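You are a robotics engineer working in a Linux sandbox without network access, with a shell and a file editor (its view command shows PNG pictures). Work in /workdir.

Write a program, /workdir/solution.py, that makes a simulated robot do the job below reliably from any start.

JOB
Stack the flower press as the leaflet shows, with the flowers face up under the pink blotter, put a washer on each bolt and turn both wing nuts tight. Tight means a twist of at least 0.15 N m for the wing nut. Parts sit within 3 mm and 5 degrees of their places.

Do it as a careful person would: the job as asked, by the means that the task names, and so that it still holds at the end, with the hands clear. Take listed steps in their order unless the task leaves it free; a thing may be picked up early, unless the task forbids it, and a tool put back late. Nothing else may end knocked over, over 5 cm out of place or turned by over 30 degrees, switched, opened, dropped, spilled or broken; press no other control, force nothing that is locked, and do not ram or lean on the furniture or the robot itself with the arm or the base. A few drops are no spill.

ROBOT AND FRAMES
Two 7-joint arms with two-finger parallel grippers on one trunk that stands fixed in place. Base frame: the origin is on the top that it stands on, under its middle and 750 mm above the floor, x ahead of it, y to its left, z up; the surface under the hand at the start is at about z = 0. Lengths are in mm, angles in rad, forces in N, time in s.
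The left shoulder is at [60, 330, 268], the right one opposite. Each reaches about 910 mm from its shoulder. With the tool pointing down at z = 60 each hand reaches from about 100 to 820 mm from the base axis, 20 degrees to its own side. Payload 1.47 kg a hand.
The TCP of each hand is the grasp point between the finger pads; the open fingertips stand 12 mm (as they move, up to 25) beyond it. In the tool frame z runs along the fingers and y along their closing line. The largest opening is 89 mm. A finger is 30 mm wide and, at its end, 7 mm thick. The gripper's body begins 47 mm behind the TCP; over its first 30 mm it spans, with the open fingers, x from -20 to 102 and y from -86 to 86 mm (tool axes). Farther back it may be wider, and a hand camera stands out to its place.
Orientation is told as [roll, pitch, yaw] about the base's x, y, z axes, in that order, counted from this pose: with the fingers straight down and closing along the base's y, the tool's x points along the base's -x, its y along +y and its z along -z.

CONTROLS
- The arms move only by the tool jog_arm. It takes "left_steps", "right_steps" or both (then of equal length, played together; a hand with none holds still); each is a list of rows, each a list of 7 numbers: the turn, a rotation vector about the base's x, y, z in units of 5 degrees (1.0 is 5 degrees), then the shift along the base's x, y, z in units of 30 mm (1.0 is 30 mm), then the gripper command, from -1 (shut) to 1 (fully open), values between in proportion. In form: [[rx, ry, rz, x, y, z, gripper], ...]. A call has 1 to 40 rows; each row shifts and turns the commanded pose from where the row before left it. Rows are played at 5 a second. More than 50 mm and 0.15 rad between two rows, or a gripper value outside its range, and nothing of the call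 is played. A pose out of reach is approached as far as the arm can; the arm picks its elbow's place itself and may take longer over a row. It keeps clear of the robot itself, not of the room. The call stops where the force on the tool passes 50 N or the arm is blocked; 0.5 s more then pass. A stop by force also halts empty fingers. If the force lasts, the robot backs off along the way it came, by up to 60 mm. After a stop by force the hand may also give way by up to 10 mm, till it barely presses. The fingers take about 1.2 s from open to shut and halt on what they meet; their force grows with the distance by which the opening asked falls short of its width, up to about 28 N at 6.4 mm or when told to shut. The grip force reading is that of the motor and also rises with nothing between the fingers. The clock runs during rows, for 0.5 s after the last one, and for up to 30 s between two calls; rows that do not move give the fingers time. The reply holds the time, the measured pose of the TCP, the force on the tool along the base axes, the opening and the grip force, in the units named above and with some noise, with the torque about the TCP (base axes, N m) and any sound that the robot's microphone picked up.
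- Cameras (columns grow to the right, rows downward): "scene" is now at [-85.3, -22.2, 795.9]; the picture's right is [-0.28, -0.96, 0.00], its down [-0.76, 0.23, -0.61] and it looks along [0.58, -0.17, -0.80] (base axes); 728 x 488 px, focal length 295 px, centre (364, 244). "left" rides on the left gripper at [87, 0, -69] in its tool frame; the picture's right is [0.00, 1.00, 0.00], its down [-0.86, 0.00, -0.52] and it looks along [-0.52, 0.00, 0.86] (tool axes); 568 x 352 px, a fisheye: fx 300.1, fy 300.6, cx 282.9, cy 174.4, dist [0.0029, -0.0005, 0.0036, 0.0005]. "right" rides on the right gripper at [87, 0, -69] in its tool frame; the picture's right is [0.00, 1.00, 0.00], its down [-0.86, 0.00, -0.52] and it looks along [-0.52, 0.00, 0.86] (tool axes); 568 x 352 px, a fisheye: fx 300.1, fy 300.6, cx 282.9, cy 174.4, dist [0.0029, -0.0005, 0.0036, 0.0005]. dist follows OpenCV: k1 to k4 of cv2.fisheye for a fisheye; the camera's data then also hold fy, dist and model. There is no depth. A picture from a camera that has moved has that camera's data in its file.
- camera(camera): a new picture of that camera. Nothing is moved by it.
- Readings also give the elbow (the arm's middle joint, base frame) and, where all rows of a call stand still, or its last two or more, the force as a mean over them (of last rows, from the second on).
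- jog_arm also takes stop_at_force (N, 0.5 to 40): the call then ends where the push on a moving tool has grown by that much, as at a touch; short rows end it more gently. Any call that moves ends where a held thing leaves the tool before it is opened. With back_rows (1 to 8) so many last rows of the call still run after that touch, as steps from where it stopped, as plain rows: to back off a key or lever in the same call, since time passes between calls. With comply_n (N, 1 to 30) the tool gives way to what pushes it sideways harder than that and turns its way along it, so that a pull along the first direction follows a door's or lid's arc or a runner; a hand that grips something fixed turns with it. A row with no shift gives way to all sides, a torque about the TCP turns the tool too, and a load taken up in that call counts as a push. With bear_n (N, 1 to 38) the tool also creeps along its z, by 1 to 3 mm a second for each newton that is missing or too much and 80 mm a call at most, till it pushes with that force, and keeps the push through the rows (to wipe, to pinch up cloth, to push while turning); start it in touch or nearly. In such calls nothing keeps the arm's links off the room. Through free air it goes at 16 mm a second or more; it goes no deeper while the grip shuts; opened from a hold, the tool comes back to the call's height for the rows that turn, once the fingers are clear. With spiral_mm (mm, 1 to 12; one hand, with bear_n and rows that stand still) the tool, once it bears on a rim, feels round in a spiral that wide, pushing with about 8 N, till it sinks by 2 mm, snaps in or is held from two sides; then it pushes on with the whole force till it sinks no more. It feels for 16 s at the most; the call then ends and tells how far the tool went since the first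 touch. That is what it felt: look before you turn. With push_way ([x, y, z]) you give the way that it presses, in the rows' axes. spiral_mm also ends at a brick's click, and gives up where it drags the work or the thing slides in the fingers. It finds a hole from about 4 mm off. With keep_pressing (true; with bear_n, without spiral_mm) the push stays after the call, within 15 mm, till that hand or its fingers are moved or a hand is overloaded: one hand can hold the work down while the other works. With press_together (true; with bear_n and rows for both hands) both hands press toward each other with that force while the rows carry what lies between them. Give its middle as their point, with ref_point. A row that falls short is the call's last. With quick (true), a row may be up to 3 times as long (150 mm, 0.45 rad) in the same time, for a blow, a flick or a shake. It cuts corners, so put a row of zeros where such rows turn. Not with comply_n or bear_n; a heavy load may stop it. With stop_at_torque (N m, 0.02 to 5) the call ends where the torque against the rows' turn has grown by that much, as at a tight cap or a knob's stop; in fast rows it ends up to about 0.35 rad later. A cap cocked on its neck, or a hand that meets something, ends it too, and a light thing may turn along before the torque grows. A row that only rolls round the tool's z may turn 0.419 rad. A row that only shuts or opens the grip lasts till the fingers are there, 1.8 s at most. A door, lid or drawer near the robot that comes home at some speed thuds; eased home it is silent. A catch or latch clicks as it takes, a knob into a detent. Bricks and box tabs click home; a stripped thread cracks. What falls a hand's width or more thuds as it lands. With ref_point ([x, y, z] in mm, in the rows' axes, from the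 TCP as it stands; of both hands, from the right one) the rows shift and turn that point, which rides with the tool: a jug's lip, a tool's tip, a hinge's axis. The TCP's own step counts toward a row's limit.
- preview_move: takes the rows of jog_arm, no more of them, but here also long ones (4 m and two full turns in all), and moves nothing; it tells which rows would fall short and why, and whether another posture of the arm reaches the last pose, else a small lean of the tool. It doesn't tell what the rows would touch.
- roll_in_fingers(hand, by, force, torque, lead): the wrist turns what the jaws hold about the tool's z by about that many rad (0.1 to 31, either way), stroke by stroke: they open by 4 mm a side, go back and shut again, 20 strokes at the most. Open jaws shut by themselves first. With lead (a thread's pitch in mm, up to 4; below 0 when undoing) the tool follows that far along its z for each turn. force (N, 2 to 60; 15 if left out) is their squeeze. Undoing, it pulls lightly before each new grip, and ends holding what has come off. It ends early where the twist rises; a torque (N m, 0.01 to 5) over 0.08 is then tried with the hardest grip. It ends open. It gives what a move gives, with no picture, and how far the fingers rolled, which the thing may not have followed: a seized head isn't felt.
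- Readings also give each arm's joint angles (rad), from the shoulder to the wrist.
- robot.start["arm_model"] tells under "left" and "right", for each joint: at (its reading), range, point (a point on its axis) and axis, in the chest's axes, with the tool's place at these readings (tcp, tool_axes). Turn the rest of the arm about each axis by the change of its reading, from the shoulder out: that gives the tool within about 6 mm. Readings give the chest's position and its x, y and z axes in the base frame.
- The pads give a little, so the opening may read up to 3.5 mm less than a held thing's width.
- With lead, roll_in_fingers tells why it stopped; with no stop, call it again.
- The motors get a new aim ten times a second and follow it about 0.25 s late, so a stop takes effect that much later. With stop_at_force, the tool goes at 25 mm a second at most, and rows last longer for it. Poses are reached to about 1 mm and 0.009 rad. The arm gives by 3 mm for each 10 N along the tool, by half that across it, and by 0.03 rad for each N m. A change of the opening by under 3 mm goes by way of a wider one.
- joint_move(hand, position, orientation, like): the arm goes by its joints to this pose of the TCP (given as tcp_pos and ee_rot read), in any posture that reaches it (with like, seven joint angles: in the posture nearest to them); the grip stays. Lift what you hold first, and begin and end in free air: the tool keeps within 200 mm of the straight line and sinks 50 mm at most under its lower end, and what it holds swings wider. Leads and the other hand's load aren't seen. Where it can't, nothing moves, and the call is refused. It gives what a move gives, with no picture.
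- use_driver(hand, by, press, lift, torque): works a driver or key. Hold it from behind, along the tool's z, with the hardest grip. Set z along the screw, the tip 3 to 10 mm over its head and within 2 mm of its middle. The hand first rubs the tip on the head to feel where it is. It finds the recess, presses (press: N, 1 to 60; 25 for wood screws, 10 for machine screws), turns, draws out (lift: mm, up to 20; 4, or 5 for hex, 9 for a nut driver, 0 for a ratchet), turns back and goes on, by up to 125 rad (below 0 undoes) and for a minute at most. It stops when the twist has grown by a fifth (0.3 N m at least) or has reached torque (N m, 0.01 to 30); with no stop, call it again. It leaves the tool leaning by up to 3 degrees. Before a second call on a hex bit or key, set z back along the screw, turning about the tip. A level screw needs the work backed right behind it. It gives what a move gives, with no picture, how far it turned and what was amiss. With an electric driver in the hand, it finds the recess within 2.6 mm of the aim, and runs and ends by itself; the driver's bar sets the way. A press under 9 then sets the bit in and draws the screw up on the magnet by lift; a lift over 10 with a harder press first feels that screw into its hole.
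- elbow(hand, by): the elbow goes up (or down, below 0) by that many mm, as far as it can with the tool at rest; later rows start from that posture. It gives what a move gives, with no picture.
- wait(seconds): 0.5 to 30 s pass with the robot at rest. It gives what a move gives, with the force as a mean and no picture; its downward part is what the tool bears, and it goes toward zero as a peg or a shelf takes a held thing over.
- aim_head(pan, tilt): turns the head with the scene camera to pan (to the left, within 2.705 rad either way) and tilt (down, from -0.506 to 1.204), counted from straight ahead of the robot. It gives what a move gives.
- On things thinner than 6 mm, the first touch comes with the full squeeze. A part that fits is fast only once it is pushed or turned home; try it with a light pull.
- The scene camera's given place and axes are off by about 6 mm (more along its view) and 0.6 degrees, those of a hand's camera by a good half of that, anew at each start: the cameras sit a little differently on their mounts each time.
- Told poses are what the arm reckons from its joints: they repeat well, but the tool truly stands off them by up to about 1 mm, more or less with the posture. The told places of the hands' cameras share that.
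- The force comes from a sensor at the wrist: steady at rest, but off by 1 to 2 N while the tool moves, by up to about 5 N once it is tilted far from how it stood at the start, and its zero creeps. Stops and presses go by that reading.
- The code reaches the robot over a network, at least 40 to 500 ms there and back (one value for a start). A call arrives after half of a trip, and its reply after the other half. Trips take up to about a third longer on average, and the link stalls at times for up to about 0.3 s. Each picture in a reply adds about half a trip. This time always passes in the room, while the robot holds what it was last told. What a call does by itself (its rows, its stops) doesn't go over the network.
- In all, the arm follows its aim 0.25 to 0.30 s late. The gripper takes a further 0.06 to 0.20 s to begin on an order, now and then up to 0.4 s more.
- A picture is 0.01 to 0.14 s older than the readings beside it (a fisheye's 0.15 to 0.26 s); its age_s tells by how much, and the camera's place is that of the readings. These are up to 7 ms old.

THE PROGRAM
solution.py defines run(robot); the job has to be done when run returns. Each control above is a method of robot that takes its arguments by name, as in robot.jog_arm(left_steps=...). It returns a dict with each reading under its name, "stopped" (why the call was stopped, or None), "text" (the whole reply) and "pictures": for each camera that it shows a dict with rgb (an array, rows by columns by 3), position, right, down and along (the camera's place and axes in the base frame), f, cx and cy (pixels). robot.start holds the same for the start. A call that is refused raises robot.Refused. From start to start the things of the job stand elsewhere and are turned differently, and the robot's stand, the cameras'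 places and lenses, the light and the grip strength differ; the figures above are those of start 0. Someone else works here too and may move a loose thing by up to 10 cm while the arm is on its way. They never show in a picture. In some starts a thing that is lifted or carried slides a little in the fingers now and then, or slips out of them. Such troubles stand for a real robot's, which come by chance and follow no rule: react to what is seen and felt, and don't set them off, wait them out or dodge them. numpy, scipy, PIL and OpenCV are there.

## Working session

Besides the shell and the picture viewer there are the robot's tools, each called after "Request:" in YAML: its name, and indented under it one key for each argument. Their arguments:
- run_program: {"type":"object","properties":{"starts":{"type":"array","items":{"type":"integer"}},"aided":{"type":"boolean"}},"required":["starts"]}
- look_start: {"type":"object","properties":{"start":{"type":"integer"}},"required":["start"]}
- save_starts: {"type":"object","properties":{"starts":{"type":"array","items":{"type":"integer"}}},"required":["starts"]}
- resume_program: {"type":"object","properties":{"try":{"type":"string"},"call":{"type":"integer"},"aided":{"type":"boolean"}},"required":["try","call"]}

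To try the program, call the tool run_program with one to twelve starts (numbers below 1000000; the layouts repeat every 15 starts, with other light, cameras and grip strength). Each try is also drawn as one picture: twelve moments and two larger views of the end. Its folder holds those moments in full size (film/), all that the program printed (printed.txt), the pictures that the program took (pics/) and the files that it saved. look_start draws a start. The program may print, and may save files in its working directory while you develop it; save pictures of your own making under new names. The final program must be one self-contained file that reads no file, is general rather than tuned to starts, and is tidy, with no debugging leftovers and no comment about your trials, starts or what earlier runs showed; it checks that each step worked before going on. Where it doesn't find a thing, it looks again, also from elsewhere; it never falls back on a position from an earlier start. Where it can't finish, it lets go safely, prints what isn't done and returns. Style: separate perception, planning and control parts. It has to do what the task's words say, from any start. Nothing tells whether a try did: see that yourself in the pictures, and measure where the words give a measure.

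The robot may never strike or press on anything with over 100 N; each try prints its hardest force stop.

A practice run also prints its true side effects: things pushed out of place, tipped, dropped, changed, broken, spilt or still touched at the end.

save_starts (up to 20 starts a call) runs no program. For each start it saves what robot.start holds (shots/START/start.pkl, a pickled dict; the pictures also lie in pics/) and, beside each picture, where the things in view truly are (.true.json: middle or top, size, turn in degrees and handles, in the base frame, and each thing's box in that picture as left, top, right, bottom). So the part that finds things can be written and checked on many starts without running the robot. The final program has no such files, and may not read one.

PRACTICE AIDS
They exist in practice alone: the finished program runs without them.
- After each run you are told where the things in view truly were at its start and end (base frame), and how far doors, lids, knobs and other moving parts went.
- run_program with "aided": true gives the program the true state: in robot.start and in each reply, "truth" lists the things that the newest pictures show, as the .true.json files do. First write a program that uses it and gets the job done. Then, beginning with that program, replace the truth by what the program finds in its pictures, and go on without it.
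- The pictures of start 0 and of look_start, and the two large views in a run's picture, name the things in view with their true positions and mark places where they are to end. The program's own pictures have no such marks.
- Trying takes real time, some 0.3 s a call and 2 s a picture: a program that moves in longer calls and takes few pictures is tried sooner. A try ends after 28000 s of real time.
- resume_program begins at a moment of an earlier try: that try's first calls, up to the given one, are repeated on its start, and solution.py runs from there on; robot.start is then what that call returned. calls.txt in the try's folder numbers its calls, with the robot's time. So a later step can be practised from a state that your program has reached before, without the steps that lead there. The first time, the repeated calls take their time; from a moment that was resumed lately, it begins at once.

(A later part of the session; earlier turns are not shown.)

```bash
cd /workdir; sed -n 251,470p src/50_job.py
```

```text
        for pose in sighting_poses(press, threading_pose(hand.side, press, hand.load, end), hand.load, end):
            self.travel(hand, pose)
            views.append(hand.look())
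            if self.follow_load(hand, views[-1]) is None or tilt_of(hand.load.pose) > 0.35:
                raise Trouble(f"the {hand.load.kind} has shifted in the fingers")
            views[-1].hide(hand.load_pose, [box_of(hand.load.kind)])
        pose = fit_bolts(views, press, (end,) if end else ENDS)
        if pose is None:
            raise Trouble("the bolts are not where they were")
        press.pose = pose
        return threading_pose(hand.side, press, hand.load, end)

    def thread(self, hand, end):
        """Lower the load onto one bolt, or onto both (`end` 0), till the tips are in its holes."""
        for offset in ((0, 0), (0, 0), (0.9, 0), (-0.9, 0), (0, 0.9), (0, -0.9)):
            target = shifted(self.sight_bolts(hand, end), *offset)
            for _ in range(3):
                goal = target @ inverse(hand.load.pose)
                hand.move(shifted(goal, dz=8), goal, step=20.0)
                hand.settle(goal)
                moved = self.follow_load(hand, hand.look())
                if moved is None or moved < 0.9:
                    break
            hand.advance(10, 2.0 if hand.load.kind == "nut" else 2.5, 0.8)
            if hand.load_pose[2, 3] < self.scene.press.bolt(end)[2] - 2.7:
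                return
            hand.lift(14, step=5.0)
        raise Trouble(f"the {hand.load.kind} does not go onto the bolts")

    def lay_on_stack(self, hand, end):
        """Thread the load, take it down as far as the fingertips allow, let go and look at the press."""
        self.thread(hand, end)
        lowest = min(hand.load_pose[2, 3], hand.pose[2, 3] - finger_length(hand.opening))
        room = lowest - self.scene.press.bolt(0, self.scene.press.height)[2] - 1.5
        if room > 0:
            hand.advance(room, 4.0, 2.5)
        hand.release()
        hand.lift(40)
        self.see_press(hand)

    def stack(self, count):
        """Bring the press to this many layers."""
        press = self.ready_press()
        if press.layers < count:
            self.lay_on_stack(self.fetch(LEAFLET_ORDER[count - 1], press.bolt(0)), 0)
        if self.scene.press.layers < count:
            raise Trouble("it does not lie flat on the stack")

    def put_washer(self, end):
        press = self.ready_press()
        if end not in press.washers:
            self.lay_on_stack(self.fetch("washer", press.bolt(end)), end)
        if end not in self.scene.press.washers:
            raise Trouble("it is not on the bolt")

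    def start_nut(self, end):
        """Set a nut on the bolt and turn it, bearing lightly, till its thread has taken."""
        press = self.ready_press()
        if end not in press.nuts:
            hand = self.fetch("nut", press.bolt(end))
            self.thread(hand, end)
            axis, hand.load = hand.load_pose[:3, 3], None
            hand.turn_about(axis, -THREADING_TURN, 0.12, bear_n=3)
            hand.release()
            hand.lift(30)
            self.see_press(hand)
        if end not in self.scene.press.nuts:
            raise Trouble("it is not on the bolt")

    # ---- Tightening ----

    def hold_press(self, hand):
        if not self.see_press(hand):
            raise Trouble("the press is not where it was")
        goal = holding_pose(self.ready_press(), hand.side)
        hand.asked_opening = 70.0
        self.travel(hand, levelled(goal, 160))
        hand.move(at_height(goal, 160), shifted(goal, dz=30))
        if hand.advance(30, 6.0, 4.0):
            raise Trouble("a finger met something beside the press")
        hand.settle(goal, 0.6, 2)
        hand.set_opening(SIZES["base"][1] - 3)
        if not hand.grips():
            raise Trouble("the fingers missed the press")

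    def see_nut(self, hand, end):
        press = self.scene.press
        nut = fit_seated_nut(self.close_views(hand, press.bolt(end), False), press, end)
        if nut is None:
            raise Trouble("the nut is not seen on its bolt")
        return nut

    def wind_up(self, hand, axis, zero):
        """Turn on in small steps for as long as the nut resists. Returns the twist that it bears at rest."""
        for _ in range(16):
            hand.pause()
            twist = hand.twist - zero
            if not 0.05 < twist < TIGHT:
                break
            hand.turn_about(axis, -0.04, 0.04)
        return twist

    def turn_tight(self, hand, nut):
        """Turn a nut stroke by stroke with the fingers as a fork about its wings. Returns the twist reached."""
        axis, middle = nut[:3, 3], middle_yaw(hand.side, nut)
        height = self.scene.press.bolt(0, self.scene.press.height + 7)[2] + finger_length(FORK_OPENING)
        fork = frame(*axis[:2], height, yaw=middle + np.radians(30) + wrap(yaw_of(nut) - middle - np.radians(30), np.pi))
        hand.asked_opening = CLEAR_OF_WINGS
        self.travel(hand, shifted(fork, dz=28))
        if hand.advance(28, 5.0, 4.0):
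            raise Trouble("a finger met something beside the nut")
        hand.settle(fork)
        for _ in range(MAX_STROKES):
            hand.pause()
            zero = hand.twist
            hand.set_opening(FORK_OPENING)
            if hand.opening > FORK_OPENING + 8:
                raise Trouble("the wings stand across the fingers")
            for _ in range(4):
                hand.turn_about(axis, middle - np.pi / 2 - hand.aim[5], 0.1, stop_at_torque=0.12)
                twist = self.wind_up(hand, axis, zero)
                if twist >= TIGHT:
                    return twist
                if hand.aim[5] < middle - np.radians(75):
                    break
            hand.set_opening(CLEAR_OF_WINGS)
            hand.move(frame(*fork[:3, 3], yaw=hand.aim[5] + np.radians(190)), rest=0)
        raise Trouble("the nut keeps turning freely")

    def tighten(self, end):
        """One hand holds the far end of the press while the other turns this end's nut."""
        holder, turner = self.take(-end), self.hands[end]
        self.hold_press(holder)
        twist = self.turn_tight(turner, self.see_nut(turner, end))
        turner.set_opening(CLEAR_OF_WINGS)
        turner.lift(30)
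        press = self.scene.press
        gap = self.see_nut(turner, end)[2, 3] - press.bolt(end, press.foot(end))[2]
        turner.park()
        holder.release(18)
        holder.park()
        if gap > 2.2:
            raise Trouble(f"the nut binds {gap:.1f} mm above its washer")
        print(f"The {SIDE_NAMES[end]} nut sits on its washer and bears {twist:.2f} N m.")

    def check(self):
        press_seen = self.see_press(self.take_nearer(self.scene.press.pose))
        press = self.scene.press
        if not (press_seen and press.layers == len(LEAFLET_ORDER) and len(press.washers) == len(press.nuts) == len(ENDS)):
            raise Trouble("the press does not look complete")

    # ---- The whole ----

    def let_go(self):
        """Take both hands off the work, lay down what they hold and bring them to the side."""
        for hand in sorted(self.hands.values(), key=lambda hand: tilt_of(hand.pose)):
            try:
                if hand.load is None and hand.grips() and not hand.resting:
                    hand.release()
                if hand.aim[2] < 130:
                    hand.lift(130 - hand.aim[2])
                if hand.load:
                    self.put_down(hand)
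            except Trouble as trouble:
                print(f"Letting go: {trouble}.")
                self.let_go_in_place(hand)
            hand.park()

    @staticmethod
    def let_go_in_place(hand):
        if hand.load:
            hand.advance(hand.aim[2], 3.0, 3.0)
            hand.release()
        hand.lift(max(130 - hand.aim[2], 1))

    def recover(self):
        """Start afresh from what is on the table now."""
        self.let_go()
        press = self.scene and self.scene.press
        in_place = press and self.see_press(self.take_nearer(press.pose))
        self.survey()
        if press and not in_place:
            self.see_press(self.take_nearer(self.scene.press.pose))

    def steps(self):
        steps = [(f"calibrating the {name} camera", partial(self.calibrate, side)) for side, name in SIDE_NAMES.items()]
        steps.append(("placing the base", self.place_base))
        steps += [(f"layer {count}, the {kind}", partial(self.stack, count)) for count, kind in enumerate(LEAFLET_ORDER, 1)]
        for what, action in (("the {} washer", self.put_washer), ("starting the {} nut", self.start_nut),
                             ("tightening the {} nut", self.tighten)):
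            steps += [(what.format(name), partial(action, end)) for end, name in SIDE_NAMES.items()]
        return steps + [("trying the left nut again", partial(self.tighten, 1)), ("the last look", self.check)]

    def attempt(self, name, action):
        for attempt in range(ATTEMPTS):
            try:
                if attempt:
                    self.recover()
                action()
                return True
            except (Trouble, self.robot.Refused) as trouble:
                print(f"Trouble with {name}: {trouble}.")
        return False

    def run(self):
        steps = self.steps()
        while steps and self.attempt(*steps[0]):
            steps.pop(0)
        try:
            self.let_go()
        except (Trouble, self.robot.Refused) as trouble:
            print(f"The hands are not at rest: {trouble}.")
        print("Not done: " + "; ".join(name for name, _ in steps) + "." if steps else "The press is stacked and tight.")


def run(robot):
    Job(robot).run()
```

```bash
cd /workdir; cat src/20_find.py
```

```text
# ======================================================================================================================
# Perception: finding the things
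# ======================================================================================================================

NEUTRAL_TONE = np.array([0.29, -0.07], np.float32)
BOARD_FACE, MAX_FACES = (149.0, 51.0), 45
TABLE_AREA = ((200.0, -620.0), (700.0, 720.0))


@dataclass(eq=False)
class Part:
    kind: str
    pose: np.ndarray
    score: float = 1.0

    @property
    def is_board(self):
        return self.kind == "base" or self.kind in PLATES

    def outline(self, eye):
        if self.kind == "nut":
            return nut_outline(eye)
        return washer_outline(eye) if self.kind == "washer" else plate_outline(self.kind, eye)

    def points(self):
        """Points that stand for the part's body, in the world's frame."""
        if self.kind == "washer":
            return carry(self.pose, np.concatenate([ring(16) * SIZES["washer"][0] / 2 + z * UP for z in (0, 4)]))
        return carry(self.pose, NUT_FILLING[::3] if self.kind == "nut" else box_points(*box_of(self.kind)))


@dataclass(eq=False)
class Press(Part):
    """The base with what has been put on it. Its ends are 1 and -1, after the sign of their x.

    `sure`: the last close look found it at this pose.
    """
    layers: int = 0
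    washers: frozenset = frozenset()
    nuts: frozenset = frozenset()
    sure: bool = False

    @property
    def top_kind(self):
        return LEAFLET_ORDER[self.layers - 1] if self.layers else "base"

    @property
    def height(self):
        return BASE_FACE + sum(SIZES[kind][2] for kind in LEAFLET_ORDER[:self.layers])

    def foot(self, end):
        """The height from which this end's bolt stands free."""
        return self.height + (SIZES["washer"][2] if end in self.washers else 0)

    def bolt(self, end, z=BOLT_TOP):
        return carry(self.pose, (end * BOLT_X, 0, z))

    def lies_flat(self):
        """Whether all four corners rest on the mat."""
        return np.abs(carry(self.pose, box_corners(*box_of("base"))[::2])[:, 2] - MAT_TOP).max() < 2.8

    def bolts_outline(self, eye, ends=ENDS):
        return sum((bolt_outline(end * BOLT_X, self.foot(end), eye) for end in ends if end not in self.nuts), NO_OUTLINE)

    def face_outline(self, eye):
        return rectangle_outline((*SIZES[self.top_kind][:2], self.height), eye)

    def outline(self, eye):
        return self.face_outline(eye) + self.bolts_outline(eye)

    def points(self):
        low, high = box_of("base")
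        pieces = [box_points(low, (*high[:2], self.height))]
        for end in ENDS:
            radius, top = (16, BOLT_TOP + 14) if end in self.nuts else (BOLT_RADIUS, BOLT_TOP)
            pieces.append(box_points((end * BOLT_X - radius, -radius, self.height), (end * BOLT_X + radius, radius, top)))
        return carry(self.pose, np.concatenate(pieces))


@dataclass
class Scene:
    """What lies on the table. `parts` are the loose ones."""
    mat: np.ndarray
    leaflet: np.ndarray
    press: Press
    parts: list


def greenness(tones):
    return (np.linalg.norm(tones, axis=-1) < 0.15).astype(np.float32)


def greyness(tones):
    return np.clip(1.75 - np.linalg.norm(tones - NEUTRAL_TONE, axis=-1) / 0.11, 0, 1)


def brassiness(tones):
    return np.clip((tones[..., 1] - 0.5 * tones[..., 0] - 0.08) / 0.14, 0, 1)


def level_grid(low, high, z, cell):
    x, y = np.meshgrid(np.arange(low[0], high[0], cell), np.arange(low[1], high[1], cell))
    return np.stack([x, y, np.full_like(x, z)], -1)


def colour_share(views, points, measure):
    """How well each point has a colour, as a mean over the views that show it, and whether any view does."""
    total = count = 0
    for view in views:
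        pixels = view.project(points)
        shown = view.shows(pixels)
        total, count = total + shown * measure(view.sample(pixels, view.tones)), count + shown
    return total / np.maximum(count, 1), count > 0


def peaks(values, floor, spacing):
    """Indices of the local maxima above `floor`, the highest first."""
    found = np.argwhere((values >= cv2.dilate(values, np.ones((spacing, spacing), np.uint8))) & (values > floor))
    return [tuple(index) for index in sorted(found, key=lambda index: -values[tuple(index)])]


def distinct(parts, spacing):
    """The best of each group of parts that lie at one place."""
    kept = []
    for part in sorted(parts, key=lambda part: -part.score):
        if all(apart(part.pose, other.pose) > spacing for other in kept):
            kept.append(part)
    return kept


def find_mat(views):
    """The mat's frame, with x across it and away from the robot, or None."""
    grid = level_grid(*TABLE_AREA, MAT_TOP, 3.0)
    green = cv2.morphologyEx((colour_share(views, grid, greenness)[0] > 0.4).astype(np.uint8), cv2.MORPH_OPEN,
                             np.ones((2, 2), np.uint8))
    _, labels, stats, _ = cv2.connectedComponentsWithStats(cv2.dilate(green, np.ones((9, 9), np.uint8)))
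    if len(stats) < 2:
        return None
    inside = (labels == 1 + np.argmax(stats[1:, cv2.CC_STAT_AREA])) & (green > 0)
    centre, sides, degrees = cv2.minAreaRect(grid[inside][:, :2].astype(np.float32))
    if np.abs(np.sort(sides) - np.sort(MAT_SIZE[:2])).max() > 40:
        return None
    yaw = wrap(np.radians(degrees + (90 if sides[0] > sides[1] else 0)), np.pi)
    return fit_outline(views, lambda eye: rectangle_outline(MAT_SIZE, eye), frame(*centre, yaw=yaw), level_slack(5, 0.02)).pose


def find_leaflet(views, mat):
    """The frame in the middle of the leaflet's foot, with x toward the mat and z up the sheet, or None.

    The white margin along the foot is told from the bare table before it and beside it.
    """
    def whiteness(poses, z):
        line = [(0, y, z) for y in np.linspace(-0.5, 0.5, 60) * LEAFLET_WIDTH]
        grey, shown = colour_share(views, np.array([carry(pose, line) for pose in poses]), greyness)
        return np.where(shown, grey, 0.5).mean(1)

    near_edge = mat[0, 3] - MAT_SIZE[0] / 2
    poses = [frame(x, 0, 0, pitch=-LEAFLET_LEAN, yaw=yaw)
             for x in np.arange(near_edge - 140, near_edge + 30, 2) for yaw in np.radians(np.arange(-15, 16))]
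    steps = whiteness(poses, 4) - whiteness(poses, -4)
    poses = [poses[np.argmax(steps)] @ frame(y=y) for y in range(-200, 201, 2)]
    return poses[np.argmax(whiteness(poses, 4) + whiteness(poses, 8))] if steps.max() > 0.2 else None


def rectangles(view, z, sizes):
    """Where rectangles of these sizes show on the level z: (score, pose of the face, size), the best first."""
    cell = 2.0
    middle = view.on_level(view.centre, z)
    half = max(1.1 * np.linalg.norm(middle - view.eye), 170.0)
    grid = level_grid(middle[:2] - half, middle[:2] + half, z, cell)
    pixels = view.project(grid)
    hidden = cv2.erode(view.shows(pixels).astype(np.uint8), np.ones((3, 3), np.uint8)) == 0
    colours = view.sample(pixels) @ EDGE_CHANNELS.T
    slope_x, slope_y = (cv2.Sobel(colours, cv2.CV_32F, *order) / 8 for order in ((1, 0), (0, 1)))
    xx, xy, yy = (np.sum(a * b, 2) for a, b in ((slope_x, slope_x), (slope_x, slope_y), (slope_y, slope_y)))
    shape, angles = hidden.shape[::-1], np.arange(0, 180, 3)
    scores = np.zeros((len(sizes), len(angles)) + hidden.shape, np.float32)
    for turn, angle in enumerate(angles):
        c, s = float(np.cos(np.radians(angle))), float(np.sin(np.radians(angle)))
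        along = np.sqrt(np.maximum(c * c * xx + 2 * c * s * xy + s * s * yy, 0))
        across = np.sqrt(np.maximum(xx + yy - along ** 2, 0))
        straighten = cv2.getRotationMatrix2D((shape[0] / 2, shape[1] / 2), float(angle), 1)
        flanks, ends = (cv2.dilate(cv2.warpAffine(np.where(hidden, 0.4, np.clip((a - 2 * b - 0.5) / 3, 0, 1)), straighten,
                                                  shape), np.ones(kernel, np.uint8))
                        for a, b, kernel in ((across, along, (3, 1)), (along, across, (1, 5))))
        for index, (length, width) in enumerate(np.round(np.array(sizes) / cell).astype(int)):
            long, short = cv2.blur(flanks, (length - 4, 1)), cv2.blur(ends, (1, width - 4))
            sides = [np.roll(long, width // 2, 0), np.roll(long, width // 2 - width, 0),
                     np.roll(short, length // 2, 1), np.roll(short, length // 2 - length, 1)]
            score = (2 * sides[0] + 2 * sides[1] + sides[2] + sides[3] + 2 * np.minimum(sides[0], sides[1])) / 8
            scores[index, turn] = cv2.warpAffine(score, straighten, shape, flags=cv2.WARP_INVERSE_MAP | cv2.INTER_LINEAR)
    found = []
    for size, by_angle in zip(sizes, scores):
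        best = by_angle.max(0)
        for at in peaks(best + 0.01 * cv2.blur(best, (5, 5)), 0.62, 9)[:16]:
            yaw = np.radians(angles[np.argmax(by_angle[:, at[0], at[1]])])
            found.append((float(best[at]), frame(*grid[at], yaw=yaw), size))
    return sorted(found, key=lambda option: -option[0])


def face_kind(views, face):
    """What the colours on a board's upper face say that it is; a bare brown face counts as a spacer."""
    points = carry(face, level_grid((-50, -16), (51, 17), 0.0, 4.0).reshape(-1, 3))
    samples = [view.sample(pixels, view.tones)[view.shows(pixels)] for view in views for pixels in [view.project(points)]]
    tones = max(samples, key=len)
    if len(tones) < 0.3 * len(points) or greenness(tones).mean() > 0.25:
        return None
    red, yellow = np.median(tones, 0)
    printed = np.percentile(tones[:, 0], 95) > red + 0.12
    if yellow < 0.05 and red > 0.46:
        return "pink blotter"
    if printed:
        return "flower blotter" if yellow < 0.05 else "top"
    return "spacer" if yellow > 0.1 else None


def has_bolts(views, face):
    shares = [colour_share(views, carry(face, [(end * BOLT_X, 0, z) for z in range(5, 24, 2)]), greyness)[0].mean()
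              for end in ENDS]
    return max(shares) > 0.45


def board_face(eye):
    return rectangle_outline((*BOARD_FACE, 0), eye)


def fit_leaning_face(views, face):
    """The best fit of a board's face that may lean any way from this level guess."""
    fits = [fit_outline(views, board_face, face @ frame(roll=roll, pitch=pitch), (6, 6, 8, 0.2, 0.15, 0.1), (12, 7, 3))
            for roll, pitch in ((0.3, 0), (-0.3, 0), (0.65, 0), (-0.65, 0), (0, 0.25), (0, -0.25))]
    return max(fits, key=lambda fit: fit.support)


def find_boards(views, levels, leaning=False):
    """The boards whose upper faces lie about on these levels. A brown board with bolts is told as the base."""
    sizes = [(BOARD_FACE[0], BOARD_FACE[1] * share) for share in ((1, 0.86, 0.72) if leaning else (1,))]
    options = [option for view in views for z in levels for option in rectangles(view, z, sizes)]
    faces, tried = [], []
    for _, face, _ in sorted(options, key=lambda option: -option[0]):
        if len(tried) >= MAX_FACES or any(apart(face, other.pose) < 25 and other.score > 0.8 for other in faces):
            continue
        if any(np.linalg.norm((face - other)[:3, 3]) < 6 for other in tried) or face_kind(views, face) is None:
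            continue
        tried.append(face)
        fit = fit_outline(views, board_face, face, (4, 4, 5, 0.05, 0.05, 0.05))
        if leaning and fit.support < 0.75:
            fit = max(fit, fit_leaning_face(views, face), key=lambda fit: fit.support)
        kind = face_kind(views, fit.pose)
        if kind and fit.support > 0.5:
            faces.append(Part("base" if kind == "spacer" and has_bolts(views, fit.pose) else kind, fit.pose, fit.support))
    boards = []
    for face in distinct(faces, 20):
        board = (Press if face.kind == "base" else Part)(face.kind, face.pose @ frame(z=-SIZES[face.kind][2]))
        fit = fit_outline(views, board.outline, board.pose, (2, 2, 3, 0.05, 0.05, 0.03), (3, 2.5, 2))
        if fit.support > 0.55:
            boards.append(Part(face.kind, fit.pose, fit.support))
    return boards


def blobs(views, measure, radius, floor):
    """Points in space at which a spot of a colour, about `radius` wide, shows in the views."""
    maps = []
    for view in views:
        spread = 0.6 * radius * view.focal[0] / (1.15 * view.eye[2])
        mask = measure(view.tones) * view.clear
        maps.append(cv2.GaussianBlur(mask, (0, 0), spread) - cv2.GaussianBlur(mask, (0, 0), 2.5 * spread))
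    heights = np.arange(0.0, 72.0)
    spots = []
    for view, values in zip(views, maps):
        for row, column in peaks(values, floor, 9)[:12]:
            line = np.array([view.on_level((column, row), z) for z in heights])
            total = count = 0
            for other, other_values in zip(views, maps):
                pixels = other.project(line)
                shown = other.shows(pixels)
                total, count = total + shown * other.sample(pixels, other_values), count + shown
            scores = total / (count + 0.3) - 1e-4 * np.abs(heights - 14)
            point = line[np.argmax(scores)]
            if scores.max() > 0.7 * floor and np.all((TABLE_AREA[0] < point[:2]) & (point[:2] < TABLE_AREA[1])):
                spots.append(Part("spot", frame(*point), float(scores.max())))
    return distinct(spots, 1.6 * radius)


def find_washers(views):
    washers = []
    for spot in blobs(views, greyness, 9.0, 0.2):
        fit = fit_outline(views, washer_outline, shifted(spot.pose, dz=-3), (2, 2, 4, 0.1, 0.1, 1e-5), (5, 3, 2.5, 2))
        face = carry(fit.pose, ring(12) * 6 + SIZES["washer"][2] * UP)
        if fit.support > 0.5 and colour_share(views, face, greyness)[0].mean() > 0.6:
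            washers.append(Part("washer", fit.pose, fit.support))
    return distinct(washers, 12)


def nut_filling():
    """Points that fill a wing nut."""
    points = np.mgrid[-16.2:17:1.2, -6:7:1.2, 0.4:17:1.2].reshape(3, -1).T
    radius = np.hypot(points[:, 0], points[:, 1])
    outline = np.array(WING_OUTLINE, np.float32)
    in_hub = (radius > NUT_HOLE) & (radius < HUB_RADIUS) & (points[:, 2] < HUB_HEIGHT)
    in_wing = np.array([cv2.pointPolygonTest(outline, (abs(x), z), False) >= 0 for x, _, z in points.tolist()])
    return points[in_hub | (in_wing & (np.abs(points[:, 1]) < WING_THICKNESS / 2))]


def all_turns():
    """Rotations spread over all ways in which a wing nut can lie."""
    turns = []
    for tilt in np.radians(np.arange(0, 181, 18)):
        for way in np.linspace(0, np.pi, max(1, round(10 * np.sin(tilt))), endpoint=False):
            turns += [Rotation.from_euler("zyz", [way, tilt, yaw]).as_matrix() for yaw in np.radians(np.arange(0, 360, 15))]
    return np.array(turns)


NUT_FILLING, NUT_TURNS = nut_filling(), all_turns()
NUT_MIDDLE = np.array([0.0, 0.0, 7.0])


def nut_overlaps(views, middle, turns):
    """How well the silhouettes of a nut at `middle`, turned in each of these ways, cover the brass in the views."""
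    cell, count = 1.5, 30
    ticks = (np.arange(count) + 0.5 - count / 2) * cell
    common = either = 0
    for view in views:
        sight = unit(middle - view.eye)
        right = unit(np.cross(view.pose[:3, 1], sight))
        axes = np.stack([right, np.cross(sight, right)], 1)
        pixels = view.project(middle + np.stack(np.meshgrid(ticks, ticks), -1).reshape(-1, 2) @ axes.T)
        shown = view.shows(pixels).astype(np.float32)
        brass = brassiness(view.sample(pixels, view.tones)) * shown
        cells = ((NUT_FILLING - NUT_MIDDLE) @ (turns.transpose(0, 2, 1) @ axes) / cell + count / 2).astype(int)
        covered = np.zeros((len(turns), count * count), np.float32)
        covered[np.arange(len(turns))[:, None], cells[..., 1] * count + cells[..., 0]] = 1
        common, either = common + covered @ brass, either + covered @ (shown - brass) + brass.sum()
    return common / np.maximum(either, 1)


def nut_pose(middle, turn):
    pose = frame(*middle)
    pose[:3, :3] = turn
    return pose @ frame(*-NUT_MIDDLE)


def find_nuts(views):
    """The nuts, with their rough poses."""
    nuts = []
    for spot in blobs(views, brassiness, 11.0, 0.2):
        overlaps = nut_overlaps(views, spot.pose[:3, 3], NUT_TURNS) + 0.05 * NUT_TURNS[:, 2, 2]
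        if overlaps.max() > 0.35:
            nuts.append(Part("nut", nut_pose(spot.pose[:3, 3], NUT_TURNS[np.argmax(overlaps)]), float(overlaps.max())))
    return nuts


def fit_nut(views, rough):
    """The exact pose of a nut from close views: the likeliest ways of lying are fitted and compared."""
    middle = carry(rough, NUT_MIDDLE)
    overlaps = nut_overlaps(views, middle, NUT_TURNS)
    starts = [NUT_TURNS[np.argmax(overlaps + NUT_TURNS[:, 2, 2] * 10)]]
    for turn in NUT_TURNS[np.argsort(-overlaps)[:60]]:
        relative = np.abs((np.array(starts).transpose(0, 2, 1) @ turn)[:, 0, 0]), np.array(starts)[:, :, 2] @ turn[:, 2]
        if len(starts) < 7 and np.minimum(*relative).max() < np.cos(0.5):
            starts.append(turn)
    nuts = []
    for turn in starts:
        fit = fit_outline(views, nut_outline, nut_pose(middle, turn), (2, 2, 2, 0.2, 0.2, 0.2), (7, 5, 3, 2.5, 2))
        overlap = nut_overlaps(views, carry(fit.pose, NUT_MIDDLE), fit.pose[None, :3, :3])[0]
        nuts.append(Part("nut", fit.pose, (fit.support + overlap) / 2))
    return max(nuts, key=lambda nut: nut.score)


def press_among(boards, before):
    """The press, and the boards that are not its upper face. A press that has not moved is kept as it was known."""
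    on_top = "base" if before is None or before.top_kind == "spacer" else before.top_kind
    press, loose = before, []
    for board in boards:
        face = board.pose @ frame(z=SIZES[board.kind][2])
        if board.kind != on_top:
            kind = "spacer" if board.kind == "base" else board.kind
            loose.append(Part(kind, face @ frame(z=-SIZES[kind][2]), board.score))
        elif before is None:
            press = Press("base", face @ frame(z=-BASE_FACE))
        elif not before.sure:
            askew = abs(wrap(yaw_of(face) - yaw_of(before.pose), np.pi))
            if apart(face, before.pose) > 6 or askew > 0.08 or not before.lies_flat():
                press = replace(before, pose=facing_as(face, before.pose) @ frame(z=-before.height))
    return press, loose


def without_surplus(parts, press):
    """The parts less the doubtful ones that the kit cannot hold."""
    built_in = LEAFLET_ORDER[:press.layers] + ("washer",) * len(press.washers) + ("nut",) * len(press.nuts) if press else ()
    kept = []
    for part in sorted(parts, key=lambda part: -part.score):
        count = built_in.count(part.kind) + sum(other.kind == part.kind for other in kept)
        if part.score > 0.75 or count < KIT.count(part.kind):
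            kept.append(part)
    return kept


def read_scene(views, before, thorough=False):
    """Everything on the table. What the views do not show of the mat, the leaflet and the press is kept from before."""
    mat = find_mat(views)
    if mat is None and before is None:
        return None
    mat = before.mat if mat is None else mat
    leaflet = find_leaflet(views, mat)
    if leaflet is not None:
        for view in views:
            view.hide(leaflet, [((0, -LEAFLET_WIDTH / 2, z), (0, LEAFLET_WIDTH / 2, z + 50)) for z in range(0, 250, 50)])
    elif before is not None:
        leaflet = before.leaflet
    press = before.press if before else None
    levels = [18.0] + ([MAT_TOP + press.height] if press and press.layers > 1 else [])
    press, parts = press_among(find_boards(views, (14.0, 30.0, 46.0, 62.0) if thorough else levels, thorough), press)
    for view in views:
        for part in parts + ([press] if press else []):
            if getattr(part, "top_kind", part.kind) == "flower blotter":
                low, high = box_of("flower blotter")
                view.hide(part.pose, [(low, (*high[:2], getattr(part, "height", high[2])))])
    for small, ends in ((find_washers(views), press.washers if press else ()), (find_nuts(views), press.nuts if press else ())):
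        parts += [part for part in small if all(apart(part.pose, frame(*press.bolt(end))) > 12 for end in ends)]
    parts = [part for part in parts if abs(carry(inverse(mat), part.pose[:3, 3])[1]) < MAT_SIZE[1] / 2 + 150]
    return Scene(mat, leaflet, press, without_surplus(parts, press))


def straightened(views, part, tolerance, height_slack):
    """The part fitted once more as level, if its length rises by less than `tolerance`."""
    if tilt_of(part.pose) * SIZES[part.kind][0] > tolerance:
        return part
    slack = (1, 1, height_slack, 1e-5, 1e-5, 1e-5 if part.kind == "washer" else 0.03)
    return replace(part, pose=fit_outline(views, part.outline, levelled(part.pose), slack, (3, 2)).pose)


def fit_part(views, part):
    """A part with its exact pose from close views, or None if it is not about where it was."""
    if part.kind == "nut":
        near = [nut for nut in find_nuts(views) if apart(nut.pose, part.pose) < 25]
        found = fit_nut(views, near[0].pose) if near else None
    else:
        slack = (3, 3, 3, 0.15, 0.15, 1e-5) if part.kind == "washer" else (3, 3, 3, 0.05, 0.05, 0.05)
        fit = fit_outline(views, part.outline, part.pose, slack)
        found = replace(part, pose=fit.pose, score=fit.support)
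    if found is None or found.score < 0.55:
        return None
    return straightened(views, found, 5.0 if part.kind == "nut" else 3.0, 1.0)


def fit_level_plate(view, plate):
    """A plate's fit in one view of a camera whose place is known only roughly."""
    starts = [levelled(plate.pose) @ frame(x, y) for x, y in product((0, -9, 9), repeat=2)]
    fits = [fit_outline([view], plate.outline, start, (10, 10, 10, 0.01, 0.01, 0.1), (12, 6, 3, 2)) for start in starts]
    return max(fits, key=lambda fit: fit.support)


def fit_held(view, part, hand):
    """A part between the fingers of a hand at the pose `hand`, followed if it has slid or swung, or None."""
    steady = {"washer": (1.5, 1.5, 0.2, 0.02, 0.02, 1e-5), "nut": (1, 2, 0.5, 0.08, 0.03, 0.05)}.get(
        part.kind, (2, 1, 1.5, 0.03, 0.05, 0.03))
    fit = fit_outline([view], part.outline, part.pose, steady, (6, 3, 2.5, 2))
    if fit.support < 0.76 or apart(fit.pose, part.pose) > 2:
        loose = np.maximum(steady, (2, 2, 2, 0.05, 0.05, 0)) * (1, 1, 1, 2, 2, 1)
        starts = [turned(shifted(part.pose, *(hand[:3, :3] @ (along, 0, down))), part.pose[:3, 3], hand[:3, 1] * swing)
                  for along, down, swing in product((0, -7, 7), (0, -4), (0, -0.2, 0.2))]
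        slid = max((fit_outline([view], part.outline, start, loose) for start in starts), key=lambda fit: fit.support)
        fit = slid if slid.support > fit.support + 0.12 else fit
    if fit.support < 0.5:
        return None
    return straightened([view], replace(part, pose=fit.pose, score=fit.support), 2.5, 0.2)


def fit_bolts(views, press, ends):
    """The press's pose from its bolts alone, or None."""
    fit = fit_outline(views, lambda eye: press.bolts_outline(eye, ends), levelled(press.pose, MAT_TOP),
                      level_slack(2, 0.02 if len(ends) > 1 else 1e-5), (7, 5, 3, 2.5, 2))
    return fit.pose if fit.support > 0.5 and fit.seen > 12 else None


def fit_seated_nut(views, press, end):
    """The pose of the nut that sits upright on this end's bolt, or None."""
    turns = np.array([frame(yaw=yaw)[:3, :3] for yaw in np.radians(np.arange(0, 180, 6))])
    fits = []
    for z in np.linspace(press.height + SIZES["washer"][2], BOLT_TOP - 3, 4):
        middle = press.bolt(end, z + NUT_MIDDLE[2])
        overlaps = nut_overlaps(views, middle, turns)
        if overlaps.max() > 0.15:
            start = nut_pose(middle, turns[np.argmax(overlaps)])
            fits.append(fit_outline(views, nut_outline, start, (2, 2, 2, 1e-5, 1e-5, 0.1), (7, 5, 3, 2.5, 2)))
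    fits = [fit for fit in fits if fit.support > 0.5 and apart(fit.pose, frame(*press.bolt(end))) < 4.5]
    return max(fits, key=lambda fit: fit.support).pose if fits else None


def read_press(views, press):
    """The press from close views, with one layer more if they show one, or None if it is not flat on the mat there."""
    before = levelled(press.pose, MAT_TOP)
    faces = [face for _, face, _ in rectangles(views[0], MAT_TOP + press.height, [BOARD_FACE])]
    starts = [before] + [at_height(facing_as(face, before), MAT_TOP) for face in faces if apart(face, before) < 40][:2]
    options = []
    for layers, start in product(range(press.layers, min(press.layers + 1, len(LEAFLET_ORDER)) + 1), starts):
        option = replace(press, layers=layers, sure=True)
        fit = fit_outline(views, option.face_outline, start, (3, 3, 3, 0.01, 0.02, 0.05))
        option.pose, option.score = fit.pose, fit.support - 0.15 * abs(fit.pose[2, 3] - MAT_TOP)
        kind = face_kind(views, option.pose @ frame(z=option.height))
        if kind == (option.top_kind if layers else "spacer") and option.score > 0.45 and option.lies_flat():
            options.append(option)
    if not options:
        return None
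    found = max(options, key=lambda option: option.score)
    found.pose = fit_outline(views, found.outline, levelled(found.pose, MAT_TOP), level_slack(1, 0.02), (3, 2)).pose
    if found.layers == len(LEAFLET_ORDER):
        found.nuts = frozenset(end for end in ENDS if fit_seated_nut(views, found, end) is not None)
        rings = {end: found.bolt(end, found.height + SIZES["washer"][2]) + ring(24) * 7.0 for end in ENDS}
        found.washers = frozenset(end for end in ENDS if end in found.nuts & press.washers
                                  or colour_share(views, rings[end], greyness)[0].mean() > 0.6)
    return found
```

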